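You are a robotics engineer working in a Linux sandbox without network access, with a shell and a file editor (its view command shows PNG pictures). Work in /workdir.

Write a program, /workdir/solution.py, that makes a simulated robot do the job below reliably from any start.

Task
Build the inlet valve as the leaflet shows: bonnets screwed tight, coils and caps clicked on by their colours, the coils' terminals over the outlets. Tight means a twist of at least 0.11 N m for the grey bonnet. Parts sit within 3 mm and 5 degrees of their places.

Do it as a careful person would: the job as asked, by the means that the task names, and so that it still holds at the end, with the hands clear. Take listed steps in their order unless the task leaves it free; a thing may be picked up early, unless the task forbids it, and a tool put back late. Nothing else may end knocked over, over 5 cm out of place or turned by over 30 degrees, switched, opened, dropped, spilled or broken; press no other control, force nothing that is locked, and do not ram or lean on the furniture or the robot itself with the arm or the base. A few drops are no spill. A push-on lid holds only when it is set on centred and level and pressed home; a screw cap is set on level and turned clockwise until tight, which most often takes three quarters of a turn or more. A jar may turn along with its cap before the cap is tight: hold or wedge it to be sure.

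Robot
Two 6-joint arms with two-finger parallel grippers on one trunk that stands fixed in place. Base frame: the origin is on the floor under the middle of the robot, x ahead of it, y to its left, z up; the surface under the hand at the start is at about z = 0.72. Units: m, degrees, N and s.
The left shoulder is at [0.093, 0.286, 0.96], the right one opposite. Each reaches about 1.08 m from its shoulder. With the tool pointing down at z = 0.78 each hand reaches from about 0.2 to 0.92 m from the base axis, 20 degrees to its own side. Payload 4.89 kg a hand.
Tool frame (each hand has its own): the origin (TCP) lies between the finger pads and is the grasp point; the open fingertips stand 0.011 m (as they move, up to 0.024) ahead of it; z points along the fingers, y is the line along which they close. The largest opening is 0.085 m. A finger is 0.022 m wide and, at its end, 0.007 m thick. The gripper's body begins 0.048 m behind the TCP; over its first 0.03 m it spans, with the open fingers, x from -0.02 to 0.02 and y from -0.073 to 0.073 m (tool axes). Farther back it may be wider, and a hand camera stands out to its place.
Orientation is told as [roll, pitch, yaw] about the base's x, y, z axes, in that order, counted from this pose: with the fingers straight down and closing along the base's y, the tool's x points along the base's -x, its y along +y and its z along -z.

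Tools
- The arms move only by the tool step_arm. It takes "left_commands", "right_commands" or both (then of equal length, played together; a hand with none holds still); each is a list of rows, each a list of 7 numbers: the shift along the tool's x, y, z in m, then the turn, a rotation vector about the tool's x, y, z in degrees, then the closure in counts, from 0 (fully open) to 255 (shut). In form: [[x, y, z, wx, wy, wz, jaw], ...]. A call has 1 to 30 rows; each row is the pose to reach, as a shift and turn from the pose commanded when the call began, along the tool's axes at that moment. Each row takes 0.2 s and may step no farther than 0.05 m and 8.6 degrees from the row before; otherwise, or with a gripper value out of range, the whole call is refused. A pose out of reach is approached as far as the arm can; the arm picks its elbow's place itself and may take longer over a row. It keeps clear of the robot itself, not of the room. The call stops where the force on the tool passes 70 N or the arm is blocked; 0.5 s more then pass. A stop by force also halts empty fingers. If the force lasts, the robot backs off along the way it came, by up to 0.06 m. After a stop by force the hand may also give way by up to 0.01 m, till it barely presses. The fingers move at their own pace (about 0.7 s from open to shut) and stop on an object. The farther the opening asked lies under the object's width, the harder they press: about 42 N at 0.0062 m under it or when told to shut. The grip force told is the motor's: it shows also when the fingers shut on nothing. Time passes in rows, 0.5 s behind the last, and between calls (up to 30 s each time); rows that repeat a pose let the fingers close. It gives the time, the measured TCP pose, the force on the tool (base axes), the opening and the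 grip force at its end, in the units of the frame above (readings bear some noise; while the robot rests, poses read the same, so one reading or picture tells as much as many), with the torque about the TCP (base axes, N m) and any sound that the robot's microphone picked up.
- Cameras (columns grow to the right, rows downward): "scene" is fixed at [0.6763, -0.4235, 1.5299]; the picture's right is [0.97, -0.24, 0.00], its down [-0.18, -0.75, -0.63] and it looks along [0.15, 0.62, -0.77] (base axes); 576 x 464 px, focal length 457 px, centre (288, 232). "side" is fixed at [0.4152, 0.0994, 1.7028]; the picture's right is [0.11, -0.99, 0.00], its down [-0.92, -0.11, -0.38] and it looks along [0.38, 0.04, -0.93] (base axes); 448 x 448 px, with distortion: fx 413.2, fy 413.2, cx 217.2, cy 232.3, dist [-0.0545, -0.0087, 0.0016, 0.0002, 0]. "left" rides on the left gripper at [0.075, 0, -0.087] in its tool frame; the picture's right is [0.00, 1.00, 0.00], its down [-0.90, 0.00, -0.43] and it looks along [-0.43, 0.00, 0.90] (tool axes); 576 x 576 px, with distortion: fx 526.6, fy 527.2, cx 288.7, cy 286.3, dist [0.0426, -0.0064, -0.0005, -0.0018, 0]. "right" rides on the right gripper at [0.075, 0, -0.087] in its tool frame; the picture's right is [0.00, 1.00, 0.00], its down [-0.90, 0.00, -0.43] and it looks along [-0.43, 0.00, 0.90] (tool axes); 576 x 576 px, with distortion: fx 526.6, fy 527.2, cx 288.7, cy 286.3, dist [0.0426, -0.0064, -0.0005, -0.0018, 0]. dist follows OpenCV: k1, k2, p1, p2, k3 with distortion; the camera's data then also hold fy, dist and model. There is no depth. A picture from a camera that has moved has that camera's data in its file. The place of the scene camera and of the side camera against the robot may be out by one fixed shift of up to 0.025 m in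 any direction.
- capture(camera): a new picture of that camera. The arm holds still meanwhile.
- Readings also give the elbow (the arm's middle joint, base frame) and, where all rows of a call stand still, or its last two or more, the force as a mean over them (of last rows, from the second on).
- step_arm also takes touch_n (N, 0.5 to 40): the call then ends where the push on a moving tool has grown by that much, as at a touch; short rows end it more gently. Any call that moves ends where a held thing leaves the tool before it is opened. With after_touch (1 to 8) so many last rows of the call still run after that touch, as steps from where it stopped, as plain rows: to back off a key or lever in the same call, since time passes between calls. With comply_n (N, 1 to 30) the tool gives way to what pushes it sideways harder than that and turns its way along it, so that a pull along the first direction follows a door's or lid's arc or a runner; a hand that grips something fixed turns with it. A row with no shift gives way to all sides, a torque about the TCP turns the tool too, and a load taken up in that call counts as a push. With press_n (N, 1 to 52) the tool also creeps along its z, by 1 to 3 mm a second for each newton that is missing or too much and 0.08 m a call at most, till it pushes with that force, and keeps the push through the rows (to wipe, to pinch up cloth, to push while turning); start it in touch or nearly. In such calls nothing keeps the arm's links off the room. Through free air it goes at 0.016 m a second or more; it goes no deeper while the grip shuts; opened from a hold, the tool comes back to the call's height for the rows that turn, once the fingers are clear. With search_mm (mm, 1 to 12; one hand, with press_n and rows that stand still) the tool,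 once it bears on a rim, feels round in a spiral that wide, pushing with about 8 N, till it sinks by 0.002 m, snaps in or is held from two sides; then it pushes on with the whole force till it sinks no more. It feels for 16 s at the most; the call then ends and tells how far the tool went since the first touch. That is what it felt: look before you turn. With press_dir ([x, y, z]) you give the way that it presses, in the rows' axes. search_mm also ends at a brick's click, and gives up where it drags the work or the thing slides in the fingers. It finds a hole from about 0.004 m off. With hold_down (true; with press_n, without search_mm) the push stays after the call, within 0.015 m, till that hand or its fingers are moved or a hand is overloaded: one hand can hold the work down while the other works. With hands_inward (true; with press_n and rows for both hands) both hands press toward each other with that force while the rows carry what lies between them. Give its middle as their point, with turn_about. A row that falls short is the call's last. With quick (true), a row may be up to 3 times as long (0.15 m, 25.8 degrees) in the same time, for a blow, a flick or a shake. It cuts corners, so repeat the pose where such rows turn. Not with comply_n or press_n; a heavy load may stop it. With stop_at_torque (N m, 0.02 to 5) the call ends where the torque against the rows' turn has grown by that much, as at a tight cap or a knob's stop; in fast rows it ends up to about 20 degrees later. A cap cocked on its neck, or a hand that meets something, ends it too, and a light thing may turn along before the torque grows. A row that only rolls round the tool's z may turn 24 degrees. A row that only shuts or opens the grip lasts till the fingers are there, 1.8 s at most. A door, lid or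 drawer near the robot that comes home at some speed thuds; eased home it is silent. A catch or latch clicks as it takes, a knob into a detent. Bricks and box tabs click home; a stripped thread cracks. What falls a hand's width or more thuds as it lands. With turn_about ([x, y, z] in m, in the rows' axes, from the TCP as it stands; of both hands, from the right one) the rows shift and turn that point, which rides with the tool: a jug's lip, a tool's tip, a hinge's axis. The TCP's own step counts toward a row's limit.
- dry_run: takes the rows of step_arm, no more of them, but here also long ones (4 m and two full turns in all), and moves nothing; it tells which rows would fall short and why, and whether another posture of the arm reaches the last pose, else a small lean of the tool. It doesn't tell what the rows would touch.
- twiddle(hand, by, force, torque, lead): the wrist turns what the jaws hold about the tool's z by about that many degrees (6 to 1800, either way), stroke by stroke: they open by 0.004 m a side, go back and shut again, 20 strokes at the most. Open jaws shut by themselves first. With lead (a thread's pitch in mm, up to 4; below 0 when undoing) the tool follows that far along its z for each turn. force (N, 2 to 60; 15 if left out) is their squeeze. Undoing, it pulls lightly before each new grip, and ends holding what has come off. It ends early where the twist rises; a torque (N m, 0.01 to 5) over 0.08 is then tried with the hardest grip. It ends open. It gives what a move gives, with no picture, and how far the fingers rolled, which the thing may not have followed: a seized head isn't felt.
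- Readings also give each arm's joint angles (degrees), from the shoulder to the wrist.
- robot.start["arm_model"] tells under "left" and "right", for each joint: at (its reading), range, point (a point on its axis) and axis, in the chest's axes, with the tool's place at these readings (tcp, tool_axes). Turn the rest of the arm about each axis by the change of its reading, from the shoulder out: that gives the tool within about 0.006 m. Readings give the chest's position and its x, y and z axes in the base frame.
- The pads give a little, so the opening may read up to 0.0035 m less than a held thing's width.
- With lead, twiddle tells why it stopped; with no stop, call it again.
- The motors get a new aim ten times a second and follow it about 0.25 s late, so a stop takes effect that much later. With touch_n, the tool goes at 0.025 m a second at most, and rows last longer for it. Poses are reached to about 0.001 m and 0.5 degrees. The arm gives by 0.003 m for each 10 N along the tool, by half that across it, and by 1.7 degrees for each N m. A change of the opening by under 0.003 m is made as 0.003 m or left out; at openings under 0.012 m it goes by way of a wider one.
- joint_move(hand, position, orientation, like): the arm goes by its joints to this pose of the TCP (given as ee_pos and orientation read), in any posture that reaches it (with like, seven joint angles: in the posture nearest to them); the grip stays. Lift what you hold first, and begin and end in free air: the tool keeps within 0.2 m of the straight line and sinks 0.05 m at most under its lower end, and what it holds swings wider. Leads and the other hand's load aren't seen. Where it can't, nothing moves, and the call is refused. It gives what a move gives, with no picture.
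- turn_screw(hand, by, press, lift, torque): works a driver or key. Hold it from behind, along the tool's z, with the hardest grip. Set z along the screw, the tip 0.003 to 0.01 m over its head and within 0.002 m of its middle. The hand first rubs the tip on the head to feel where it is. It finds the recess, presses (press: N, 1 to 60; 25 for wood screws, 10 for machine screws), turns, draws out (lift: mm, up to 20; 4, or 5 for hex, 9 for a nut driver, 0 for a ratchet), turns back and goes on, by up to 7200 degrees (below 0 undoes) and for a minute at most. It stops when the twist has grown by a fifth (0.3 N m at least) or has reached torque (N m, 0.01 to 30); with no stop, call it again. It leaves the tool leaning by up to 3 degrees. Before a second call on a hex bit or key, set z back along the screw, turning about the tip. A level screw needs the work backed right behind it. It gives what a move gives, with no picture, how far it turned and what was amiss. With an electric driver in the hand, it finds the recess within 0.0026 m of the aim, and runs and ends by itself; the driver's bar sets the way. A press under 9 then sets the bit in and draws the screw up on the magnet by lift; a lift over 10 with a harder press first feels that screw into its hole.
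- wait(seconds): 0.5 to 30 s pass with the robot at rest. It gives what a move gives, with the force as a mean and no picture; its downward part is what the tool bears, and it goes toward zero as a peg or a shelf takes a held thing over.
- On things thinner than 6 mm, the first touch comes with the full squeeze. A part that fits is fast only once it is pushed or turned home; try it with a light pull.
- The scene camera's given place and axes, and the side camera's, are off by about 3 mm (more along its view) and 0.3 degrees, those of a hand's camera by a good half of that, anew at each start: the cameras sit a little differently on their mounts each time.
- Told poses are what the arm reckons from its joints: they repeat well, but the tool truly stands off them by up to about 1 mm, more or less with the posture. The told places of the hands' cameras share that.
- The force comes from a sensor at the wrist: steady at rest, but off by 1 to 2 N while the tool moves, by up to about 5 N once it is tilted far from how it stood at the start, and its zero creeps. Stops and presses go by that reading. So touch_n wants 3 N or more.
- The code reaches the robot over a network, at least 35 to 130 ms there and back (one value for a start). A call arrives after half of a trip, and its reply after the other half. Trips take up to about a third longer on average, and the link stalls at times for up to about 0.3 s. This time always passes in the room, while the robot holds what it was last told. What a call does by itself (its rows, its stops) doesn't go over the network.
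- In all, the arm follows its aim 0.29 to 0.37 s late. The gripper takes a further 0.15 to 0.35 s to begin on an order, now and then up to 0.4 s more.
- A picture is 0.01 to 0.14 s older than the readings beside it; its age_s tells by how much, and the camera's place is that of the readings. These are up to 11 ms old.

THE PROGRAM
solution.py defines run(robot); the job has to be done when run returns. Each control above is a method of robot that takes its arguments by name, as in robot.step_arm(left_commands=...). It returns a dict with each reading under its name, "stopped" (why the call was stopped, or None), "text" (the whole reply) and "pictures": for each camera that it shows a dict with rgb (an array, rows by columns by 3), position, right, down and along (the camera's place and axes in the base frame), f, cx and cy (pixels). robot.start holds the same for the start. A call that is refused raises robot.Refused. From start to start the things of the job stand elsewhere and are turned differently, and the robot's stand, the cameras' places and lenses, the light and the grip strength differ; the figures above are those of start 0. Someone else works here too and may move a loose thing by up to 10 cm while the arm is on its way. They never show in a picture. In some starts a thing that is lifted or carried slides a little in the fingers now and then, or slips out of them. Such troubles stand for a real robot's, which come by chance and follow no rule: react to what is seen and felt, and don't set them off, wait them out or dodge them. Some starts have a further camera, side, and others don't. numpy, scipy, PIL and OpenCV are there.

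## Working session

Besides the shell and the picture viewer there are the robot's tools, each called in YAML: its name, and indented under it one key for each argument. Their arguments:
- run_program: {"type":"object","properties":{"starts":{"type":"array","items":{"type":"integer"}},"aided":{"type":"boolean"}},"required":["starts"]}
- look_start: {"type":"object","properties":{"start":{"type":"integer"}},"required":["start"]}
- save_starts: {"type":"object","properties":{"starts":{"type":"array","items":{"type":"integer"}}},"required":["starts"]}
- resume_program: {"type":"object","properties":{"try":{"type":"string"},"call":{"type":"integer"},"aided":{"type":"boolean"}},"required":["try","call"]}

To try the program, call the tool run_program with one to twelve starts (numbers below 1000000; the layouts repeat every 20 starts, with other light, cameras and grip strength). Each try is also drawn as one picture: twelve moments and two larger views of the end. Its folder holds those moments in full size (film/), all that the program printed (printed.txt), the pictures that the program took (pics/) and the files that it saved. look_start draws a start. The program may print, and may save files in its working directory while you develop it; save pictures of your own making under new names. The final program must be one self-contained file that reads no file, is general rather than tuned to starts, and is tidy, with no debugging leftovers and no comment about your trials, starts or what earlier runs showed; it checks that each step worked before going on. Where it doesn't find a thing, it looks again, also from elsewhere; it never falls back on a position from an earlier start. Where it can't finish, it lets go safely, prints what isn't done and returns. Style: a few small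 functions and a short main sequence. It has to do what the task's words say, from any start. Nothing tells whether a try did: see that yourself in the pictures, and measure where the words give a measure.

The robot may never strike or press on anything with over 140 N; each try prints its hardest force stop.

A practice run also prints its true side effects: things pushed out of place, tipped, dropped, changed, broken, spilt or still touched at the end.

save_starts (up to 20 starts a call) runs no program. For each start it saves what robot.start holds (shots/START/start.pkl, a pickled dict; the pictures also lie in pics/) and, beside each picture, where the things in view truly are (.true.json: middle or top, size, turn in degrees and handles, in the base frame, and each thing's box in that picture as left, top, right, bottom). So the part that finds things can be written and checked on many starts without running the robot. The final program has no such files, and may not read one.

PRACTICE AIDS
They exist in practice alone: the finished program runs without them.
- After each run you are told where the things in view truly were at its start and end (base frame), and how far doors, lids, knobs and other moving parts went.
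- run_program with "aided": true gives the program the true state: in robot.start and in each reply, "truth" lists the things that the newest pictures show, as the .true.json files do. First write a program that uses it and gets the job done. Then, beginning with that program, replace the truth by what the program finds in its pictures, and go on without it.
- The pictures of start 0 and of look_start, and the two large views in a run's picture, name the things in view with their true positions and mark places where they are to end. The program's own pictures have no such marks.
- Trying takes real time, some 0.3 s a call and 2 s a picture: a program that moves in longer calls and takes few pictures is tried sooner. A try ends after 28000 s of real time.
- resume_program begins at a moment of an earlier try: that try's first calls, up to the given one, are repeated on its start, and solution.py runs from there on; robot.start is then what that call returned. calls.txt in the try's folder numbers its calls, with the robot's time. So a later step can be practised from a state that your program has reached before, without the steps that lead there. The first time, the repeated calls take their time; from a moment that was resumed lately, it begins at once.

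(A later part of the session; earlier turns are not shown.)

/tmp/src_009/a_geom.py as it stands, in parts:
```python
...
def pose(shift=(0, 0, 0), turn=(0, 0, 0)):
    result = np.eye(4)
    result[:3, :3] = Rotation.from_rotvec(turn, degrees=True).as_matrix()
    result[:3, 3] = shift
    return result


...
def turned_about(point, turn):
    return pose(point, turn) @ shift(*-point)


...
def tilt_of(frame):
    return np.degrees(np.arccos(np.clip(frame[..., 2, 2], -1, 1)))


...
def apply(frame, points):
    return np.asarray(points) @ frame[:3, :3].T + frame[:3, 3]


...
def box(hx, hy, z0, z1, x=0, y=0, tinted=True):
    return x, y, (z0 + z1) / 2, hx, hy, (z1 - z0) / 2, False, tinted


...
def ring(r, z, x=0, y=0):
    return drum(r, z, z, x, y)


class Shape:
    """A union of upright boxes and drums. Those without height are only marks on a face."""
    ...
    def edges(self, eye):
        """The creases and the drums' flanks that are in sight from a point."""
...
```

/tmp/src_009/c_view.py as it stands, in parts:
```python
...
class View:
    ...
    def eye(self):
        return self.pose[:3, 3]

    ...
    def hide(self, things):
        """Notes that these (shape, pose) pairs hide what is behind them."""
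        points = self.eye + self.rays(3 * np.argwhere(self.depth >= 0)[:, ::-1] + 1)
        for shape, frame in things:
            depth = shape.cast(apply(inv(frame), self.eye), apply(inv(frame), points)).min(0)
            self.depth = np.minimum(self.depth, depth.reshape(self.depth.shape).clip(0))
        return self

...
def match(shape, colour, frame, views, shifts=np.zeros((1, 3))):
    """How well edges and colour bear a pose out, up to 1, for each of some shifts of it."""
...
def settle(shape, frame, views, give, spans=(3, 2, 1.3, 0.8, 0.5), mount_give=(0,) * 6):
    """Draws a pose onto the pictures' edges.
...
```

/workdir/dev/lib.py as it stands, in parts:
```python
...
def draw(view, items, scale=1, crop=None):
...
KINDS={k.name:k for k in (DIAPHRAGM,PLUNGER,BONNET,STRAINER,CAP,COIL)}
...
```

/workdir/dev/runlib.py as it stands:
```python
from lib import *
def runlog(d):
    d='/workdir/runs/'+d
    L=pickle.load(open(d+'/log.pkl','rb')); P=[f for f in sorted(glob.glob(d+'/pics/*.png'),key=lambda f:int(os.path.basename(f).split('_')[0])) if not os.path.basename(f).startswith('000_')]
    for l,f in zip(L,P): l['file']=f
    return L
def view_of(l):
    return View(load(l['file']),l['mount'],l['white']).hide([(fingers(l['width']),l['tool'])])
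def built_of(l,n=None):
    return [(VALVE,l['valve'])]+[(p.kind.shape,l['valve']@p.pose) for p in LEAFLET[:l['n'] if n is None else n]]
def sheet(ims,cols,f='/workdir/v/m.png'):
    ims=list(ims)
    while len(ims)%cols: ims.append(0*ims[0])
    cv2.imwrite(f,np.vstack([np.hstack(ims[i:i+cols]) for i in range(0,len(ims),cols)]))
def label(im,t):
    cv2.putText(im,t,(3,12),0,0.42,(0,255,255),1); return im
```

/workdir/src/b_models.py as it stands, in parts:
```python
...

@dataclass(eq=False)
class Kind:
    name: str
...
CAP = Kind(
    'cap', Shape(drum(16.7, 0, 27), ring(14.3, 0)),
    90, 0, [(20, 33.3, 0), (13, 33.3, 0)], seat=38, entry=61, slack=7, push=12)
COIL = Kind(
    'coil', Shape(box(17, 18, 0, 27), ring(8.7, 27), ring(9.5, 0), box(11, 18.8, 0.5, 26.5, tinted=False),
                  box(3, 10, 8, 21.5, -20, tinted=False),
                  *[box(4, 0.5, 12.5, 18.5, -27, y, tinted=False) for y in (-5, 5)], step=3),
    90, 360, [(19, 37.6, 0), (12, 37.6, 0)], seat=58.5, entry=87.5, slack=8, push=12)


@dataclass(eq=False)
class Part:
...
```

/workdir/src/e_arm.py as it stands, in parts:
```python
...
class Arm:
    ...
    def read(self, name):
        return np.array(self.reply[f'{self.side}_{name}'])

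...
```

```bash
cd /workdir && cat > dev/pairs.py <<'E'
from runlib import *
def pairs(kinds):
    """close-look pairs: (run, l1, l2, truth, found part)"""
    o=[]
    for d in sorted(os.listdir('/workdir/runs')):
        if not os.path.exists(f'/workdir/runs/{d}/log.pkl'): continue
        L=runlog(d)
        for a,b in zip(L,L[1:]):
            if a['tag']==b['tag']=='stock' and 'file' in b and norm(apply(a['tool'],(0,0,75))-apply(b['tool'],(0,0,75)))<3:
                c=apply(a['tool'],(0,0,75))
                ts=[t for t in (b['truth'] or []) if norm(1000*np.array(t['centre'])-c)<20 and t['name'].split()[-1] in kinds]
                fs=[Part(KINDS[n.split()[1]],n.split()[0],p,s) for n,p,s in b['loose'] if n.split()[1] in kinds]
                fs=[f for f in fs if norm(f.middle-c)<20]
                if fs: o.append((d,a,b,ts[0] if ts else None,fs[0]))
    return o
if __name__=='__main__':
    P=pairs(['cap','coil']); ims=[]
    print(len(P))
    for d,a,b,t,f in P:
        if tilt_of(f.pose)>30 or t and t['tilt']>30:
            print(d,a['t'],f.name,t and (t['tilt'],t['yaw']),round(tilt_of(f.pose)),round(f.score,2))
            for l in (a,b): ims.append(label(draw(view_of(l),[(f.kind.shape,f.pose)],1.4,(f.middle,120)),f"{d[4:]} {l['t']:.0f} t{t and t['tilt']}/{tilt_of(f.pose):.0f}"))
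    sheet(ims[:40],8)
E
export OMP_NUM_THREADS=1 OPENBLAS_NUM_THREADS=1; python3 dev/pairs.py
```

```text
90
009_start22 1093.7 blue cap (90, 91.0) 90 0.89
011_start40 1738.0 blue cap (88, 38.0) 93 0.78
011_start40 1771.3 blue cap (180, 121.0) 0 0.92
011_start40 2103.0 blue cap (180, -90.0) 0 0.91
011_start40 2259.8 blue cap (180, 71.0) 0 0.91
011_start40 2747.2 blue cap (180, 30.0) 0 0.91
011_start47 1823.3 red cap (89, -120.0) 88 0.85
011_start51 3249.9 red coil (180, -168.0) 0 0.8
```

View /workdir/v/m.png

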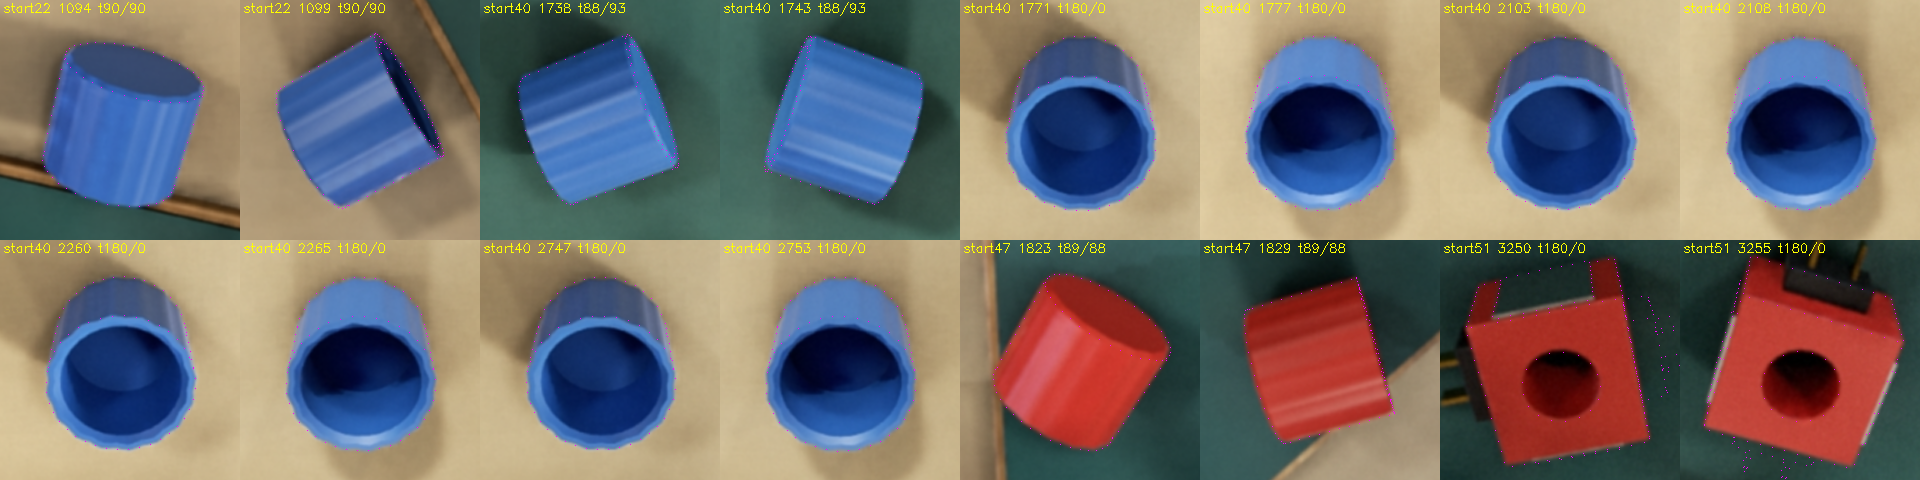

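```bash
cd /workdir && cat > dev/t10.py <<'E'
from pairs import *
P=[p for p in pairs(['coil']) if p[3] and p[3]['tilt']==0 and tilt_of(p[4].pose)<1]
def mk(q):
    return Shape(box(q['hx'],q['hy'],0,q['h']),ring(q['r'],q['h']),ring(q['r'],0),box(q['bx'],q['by'],q['b0'],q['b1'],tinted=False),
      box(q['kx']/2,q['ky'],q['k0'],q['k1'],-q['hx']-q['kx']/2,tinted=False),*[box(q['px']/2,q['pt'],q['p0'],q['p1'],-q['hx']-q['kx']-q['px']/2,y,tinted=False) for y in (-q['py'],q['py'])],step=1.5)
q=dict(hx=17,hy=18,h=27,r=8.7,bx=11,by=18.8,b0=.5,b1=26.5,kx=6,ky=10,k0=8,k1=21.5,px=8,pt=.5,p0=12.5,p1=18.5,py=5)
D=[([view_of(a),view_of(b)],f.pose) for d,a,b,t,f in P[::2]]
print(len(D))
def ev(q):
    s=mk(q); return np.mean([(match(s,None,f,v)[0]-0.5)*sum(len(w.edges(s,f)[0]) for w in v) for v,f in D])
for st in (0.8,0.4,0.2):
    s=mk(q); D=[(v,settle(s,f,v,(1,1,1,0,0,2),(1,.7,.5))) for v,f in D]; best=ev(q)
    for k in q:
        if k=='h': continue
        for sg in (1,-1):
            while True:
                r=dict(q); r[k]+=sg*st
                if r['pt']<=0.1: break
                e=ev(r)
                if e>best: best,q=e,r
                else: break
    print(round(best,1),{k:round(v,1) for k,v in q.items()},flush=True)
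s=mk(q); sheet([draw(w,[(s,f,(0,255,0))],2.4,(apply(f,(-8,0,14)),230)) for v,f in D[:12:3] for w in v],4)
E
export OMP_NUM_THREADS=1 OPENBLAS_NUM_THREADS=1; time python3 dev/t10.py
```

```text
24
180.2 {'hx': 17, 'hy': 18, 'h': 27, 'r': 8.7, 'bx': 11, 'by': 18.8, 'b0': 1.3, 'b1': 25.7, 'kx': 6, 'ky': 10, 'k0': 8.8, 'k1': 21.5, 'px': 8, 'pt': 0.5, 'p0': 12.5, 'p1': 18.5, 'py': 5}
182.1 {'hx': 17, 'hy': 18, 'h': 27, 'r': 8.7, 'bx': 11, 'by': 18.8, 'b0': 1.3, 'b1': 25.7, 'kx': 6, 'ky': 10, 'k0': 8.8, 'k1': 21.5, 'px': 8, 'pt': 0.5, 'p0': 12.5, 'p1': 18.1, 'py': 5}
196.3 {'hx': 17, 'hy': 18, 'h': 27, 'r': 8.5, 'bx': 11, 'by': 19.0, 'b0': 1.5, 'b1': 25.7, 'kx': 6, 'ky': 9.8, 'k0': 9.0, 'k1': 21.5, 'px': 8, 'pt': 0.7, 'p0': 12.7, 'p1': 18.1, 'py': 5}
real	0m26.215s
user	0m25.636s
sys	0m0.772s
```

View /workdir/v/m.png

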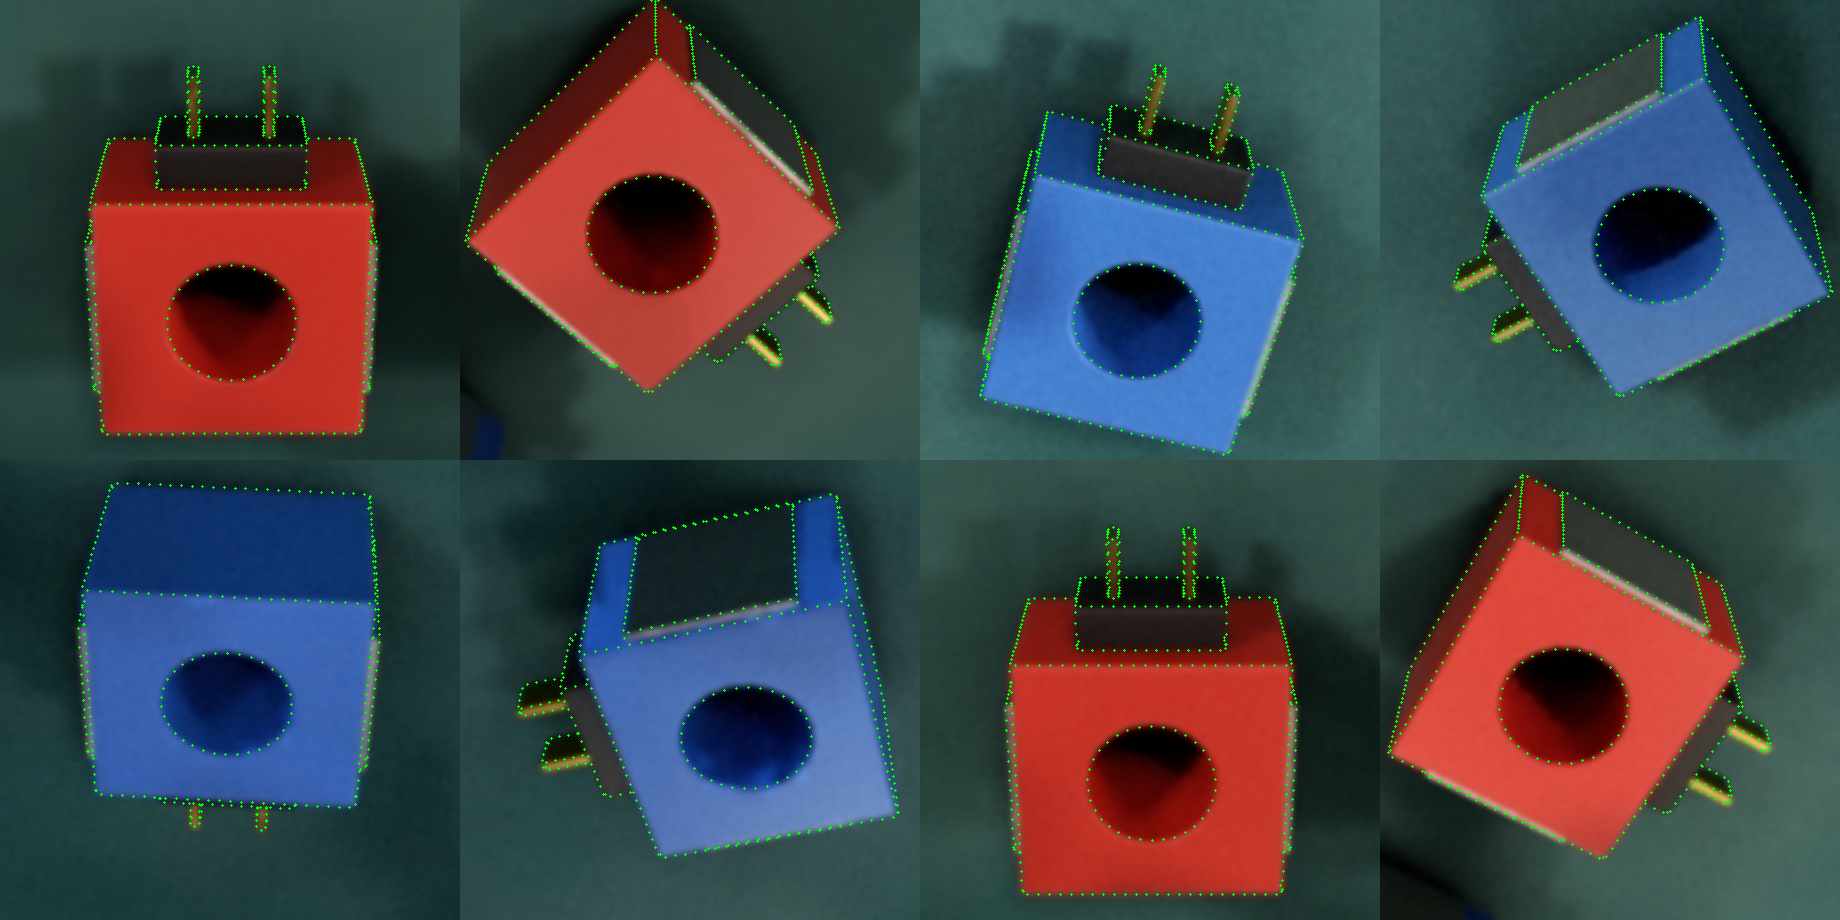

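```bash
cd /workdir && python3 - <<'E'
import re
p='src/b_models.py'; s=open(p).read()
old=s[s.index("COIL = Kind("):s.index("@dataclass(eq=False)\nclass Part")]
new='''COIL = Kind(
    'coil', Shape(box(17, 18, 0, 27), ring(8.5, 27), ring(8.5, 0), box(11, 18.9, 1.4, 25.6, tinted=False),
                  box(3, 9.9, 9, 21.5, -20, tinted=False),
                  *[box(4, 0.7, 12.7, 18.1, -27, y, tinted=False) for y in (-5, 5)], step=3),
    90, 360, [(19, 37.6, 0), (12, 37.6, 0)], seat=58.5, entry=87.5, slack=8, push=12)


'''
open(p,'w').write(s.replace(old,new))
E
cat > dev/t11.py <<'E'
from pairs import *
def ev(shape,f,views,lv): return (match(shape,None,f,views)[0]-lv)*sum(len(v.edges(shape,f)[0]) for v in views)
P=pairs(['coil','cap'])
for d,a,b,t,f in P:
    views=[view_of(l).hide(built_of(l)) for l in (a,b)]; sh=f.kind.shape
    tw=[f.pose@turned_about(sh.centre,180*ax) for ax in np.eye(4)[:,1:]]
    e=np.array([ev(sh,x,views,0.4) for x in tw])
    print(d[4:],int(a['t']),f.name,t and t['tilt'],round(tilt_of(f.pose)),round(e[0]),(e-e[0])[1:].round(),end=' | ' if P.index((d,a,b,t,f))%2==0 else '\n') if 0 else print(d[4:],int(a['t']),f.name,t and t['tilt'],round(tilt_of(f.pose)),round(e[0]),(e-e[0])[1:4 if f.kind is COIL else 2].round(),end=' | ')
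print()
for d,a,b,t,f in P:
    if f.kind is CAP and t and t['tilt']==180:
        views=[view_of(l) for l in (a,b)]
        print([(r,round(float(match(Shape(ring(r,27)),None,f.pose,views)[0]),2)) for r in (13.4,13.6,13.8,14,14.2,14.4,16.3,16.5,16.7,16.9)])
E
export OMP_NUM_THREADS=1 OPENBLAS_NUM_THREADS=1; time python3 dev/t11.py
```

```text
start22 1007 red cap 0 0 63 [-27.] | start22 1047 red cap 0 0 57 [-27.] | start22 1093 blue cap 90 90 88 [-14.] | start22 1132 blue cap 0 0 60 [-26.] | start22 1180 red coil 0 0 158 [-37. -82. -90.] | start22 1237 yellow coil 0 0 132 [-22. -63. -69.] | start22 1278 yellow coil 0 0 180 [-37. -89. -93.] | start22 1341 blue coil 0 0 124 [-32. -70. -72.] | start24 944 red cap 0 0 66 [-27.] | start24 987 blue cap 0 0 50 [-27.] | start24 1030 red coil 0 0 153 [-53. -61. -61.] | start24 1087 yellow coil 0 0 149 [-54. -64. -61.] | start24 1132 blue coil 0 0 149 [-51. -76. -73.] | start25 969 red cap 0 0 64 [-26.] | start25 1022 blue cap 0 0 45 [-26.] | start25 1063 red coil 0 0 154 [-40. -87. -93.] | start25 1098 red coil 0 0 124 [-29. -77. -83.] | start25 1214 red coil 0 0 128 [-21. -67. -66.] | start25 1286 yellow coil 0 0 124 [-26. -74. -73.] | start25 1330 yellow coil 0 0 166 [-44. -86. -89.] | start25 1371 blue coil 0 0 132 [-23. -97. -94.] | start25 1447 blue coil 0 0 134 [-24. -94. -95.] | start25 1478 blue coil 0 0 155 [ -35.  -94. -100.] | start26 869 red cap 0 0 64 [-26.] | start26 906 blue cap 0 0 48 [-27.] | start26 943 red coil 0 0 153 [-45. -75. -92.] | start26 987 yellow coil 0 0 137 [-32. -62. -73.] | start26 1040 blue coil 0 0 127 [-31. -76. -85.] | start30 887 red cap 0 0 66 [-27.] | start30 924 blue cap 0 0 64 [-25.] | start30 962 red coil 0 0 163 [-38. -87. -95.] | start30 1007 yellow coil 0 0 140 [-32. -90. -85.] | start30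 1035 yellow coil 0 0 150 [ -34.  -95. -103.] | start30 1086 blue coil 0 0 164 [-45. -58. -59.] | start35 928 red cap 0 0 52 [-27.] | start35 976 blue cap 0 0 64 [-27.] | start35 1014 red coil 22 21 145 [-46. -69. -77.] | start35 1065 yellow coil 0 0 156 [-47. -65. -71.] | start35 1101 yellow coil 0 0 134 [-30. -79. -80.] | start35 1145 blue coil 0 0 146 [-47. -70. -72.] | start38 889 red cap 0 0 67 [-27.] | start38 927 blue cap 0 0 59 [-27.] | start38 963 red coil 13 13 167 [-58. -83. -78.] | start38 1026 yellow coil 0 0 159 [-46. -61. -68.] | start38 1077 blue coil 0 0 130 [-43. -62. -71.] | start38 1118 blue coil 0 0 135 [-21. -76. -72.] | start39 958 red cap 0 0 57 [-28.] | start39 996 blue cap 0 0 56 [-27.] | start39 1034 red coil 13 13 158 [-52. -72. -66.] | start39 1099 yellow coil 0 0 150 [-38. -70. -75.] | start39 1150 blue coil 0 0 128 [-23. -79. -79.] | start40 1609 blue cap 0 0 57 [-28.] | start40 1738 blue cap 88 93 45 [-7.] | start40 1771 blue cap 180 0 61 [-4.] | start40 2103 blue cap 180 0 60 [-3.] | start40 2259 blue cap 180 0 61 [-5.] | start40 2747 blue cap 180 0 59 [-5.] | start43 2101 red cap 0 0 28 [-28.] | start43 2152 blue cap 0 0 42 [-26.] | start43 2188 red coil 0 0 148 [-43. -82. -89.] | start43 2220 red coil 0 0 125 [-38. -89. -89.] | start43 2291 yellow coil 0 0 140 [-34. -76. -76.] | start43 2425 yellow coil 17 16 123 [-39. -46. -44.] | start43 2469 yellow coil 0 0 117 [-24. -79. -77.] | start43 2531 blue coil 0 0 150 [-53. -69. -68.] | start47 1708 red cap 0 0 57 [-26.] | start47 1823 red cap 89 88 76 [-17.] | start47 1856 red cap 0 0 37 [-26.] | start47 1891 blue cap 0 0 57 [-27.] | start47 2002 blue cap 0 0 64 [-27.] | start47 2039 red coil 13 14 118 [ -9. -56. -64.] | start47 2157 red coil 0 0 110 [-18. -65. -62.] | start47 2265 red coil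 0 0 127 [-25. -68. -66.] | start47 2367 red coil 0 0 108 [-22. -68. -65.] | start47 2472 red coil 0 0 106 [-21. -58. -59.] | start47 2574 red coil 0 0 126 [-25. -74. -74.] | start47 2676 red coil 0 0 123 [-21. -71. -68.] | start51 3048 red cap 0 0 59 [-27.] | start51 3088 blue cap 15 16 50 [-27.] | start51 3130 red coil 0 0 136 [-33. -70. -84.] | start51 3249 red coil 180 0 76 [ 8. 42. -0.] | start56 1647 red cap 0 0 62 [-28.] | start56 1688 blue cap 0 0 44 [-26.] | start56 1725 red coil 12 12 115 [-32. -75. -78.] | start56 1852 red coil 0 0 126 [-34. -44. -53.] | start56 1956 red coil 0 0 122 [-33. -37. -43.] | start56 2049 red coil 0 0 132 [-37. -44. -53.] | start56 2156 red coil 0 0 130 [-41. -43. -53.] | start56 2258 red coil 0 0 140 [-41. -49. -56.] | start56 2360 red coil 0 0 139 [-46. -55. -57.] | 
[(13.4, 0.41), (13.6, 0.42), (13.8, 0.44), (14, 0.43), (14.2, 0.37), (14.4, 0.35), (16.3, 0.76), (16.5, 0.84), (16.7, 0.81), (16.9, 0.68)]
[(13.4, 0.42), (13.6, 0.41), (13.8, 0.44), (14, 0.42), (14.2, 0.37), (14.4, 0.36), (16.3, 0.74), (16.5, 0.81), (16.7, 0.78), (16.9, 0.67)]
[(13.4, 0.47), (13.6, 0.47), (13.8, 0.45), (14, 0.41), (14.2, 0.36), (14.4, 0.33), (16.3, 0.74), (16.5, 0.82), (16.7, 0.79), (16.9, 0.69)]
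[(13.4, 0.51), (13.6, 0.52), (13.8, 0.48), (14, 0.43), (14.2, 0.35), (14.4, 0.32), (16.3, 0.77), (16.5, 0.84), (16.7, 0.8), (16.9, 0.67)]
real	1m37.289s
user	1m35.569s
sys	0m2.226s
```

```bash
cd /workdir && cat > dev/t12.py <<'E'
from pairs import *
P=pairs(['cap']); ims=[]
for d,a,b,t,f in P:
    if t and t['tilt']>80 and a['t']<2000:
        views=[view_of(l) for l in (a,b)]
        if t['tilt']==180:
          for z in (27,26.5,26,25.5,25,24.5,24): print(z,[(r,round(float(match(Shape(ring(r,z)),None,f.pose,views)[0]),2)) for r in (13.2,13.4,13.6,13.8,14,14.2)])
        ims+=[draw(w,[],3.2,(f.middle,230)) for w in views]
sheet(ims,4)
E
export OMP_NUM_THREADS=1 OPENBLAS_NUM_THREADS=1; time python3 dev/t12.py
```

```text
27 [(13.2, 0.45), (13.4, 0.41), (13.6, 0.42), (13.8, 0.44), (14, 0.43), (14.2, 0.37)]
26.5 [(13.2, 0.57), (13.4, 0.65), (13.6, 0.67), (13.8, 0.57), (14, 0.46), (14.2, 0.33)]
26 [(13.2, 0.63), (13.4, 0.85), (13.6, 0.89), (13.8, 0.76), (14, 0.52), (14.2, 0.28)]
25.5 [(13.2, 0.66), (13.4, 0.92), (13.6, 0.98), (13.8, 0.91), (14, 0.63), (14.2, 0.28)]
25 [(13.2, 0.58), (13.4, 0.85), (13.6, 0.97), (13.8, 0.91), (14, 0.69), (14.2, 0.43)]
24.5 [(13.2, 0.49), (13.4, 0.67), (13.6, 0.81), (13.8, 0.81), (14, 0.68), (14.2, 0.56)]
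24 [(13.2, 0.47), (13.4, 0.53), (13.6, 0.58), (13.8, 0.62), (14, 0.63), (14.2, 0.59)]
real	0m2.152s
user	0m2.056s
sys	0m0.169s
```

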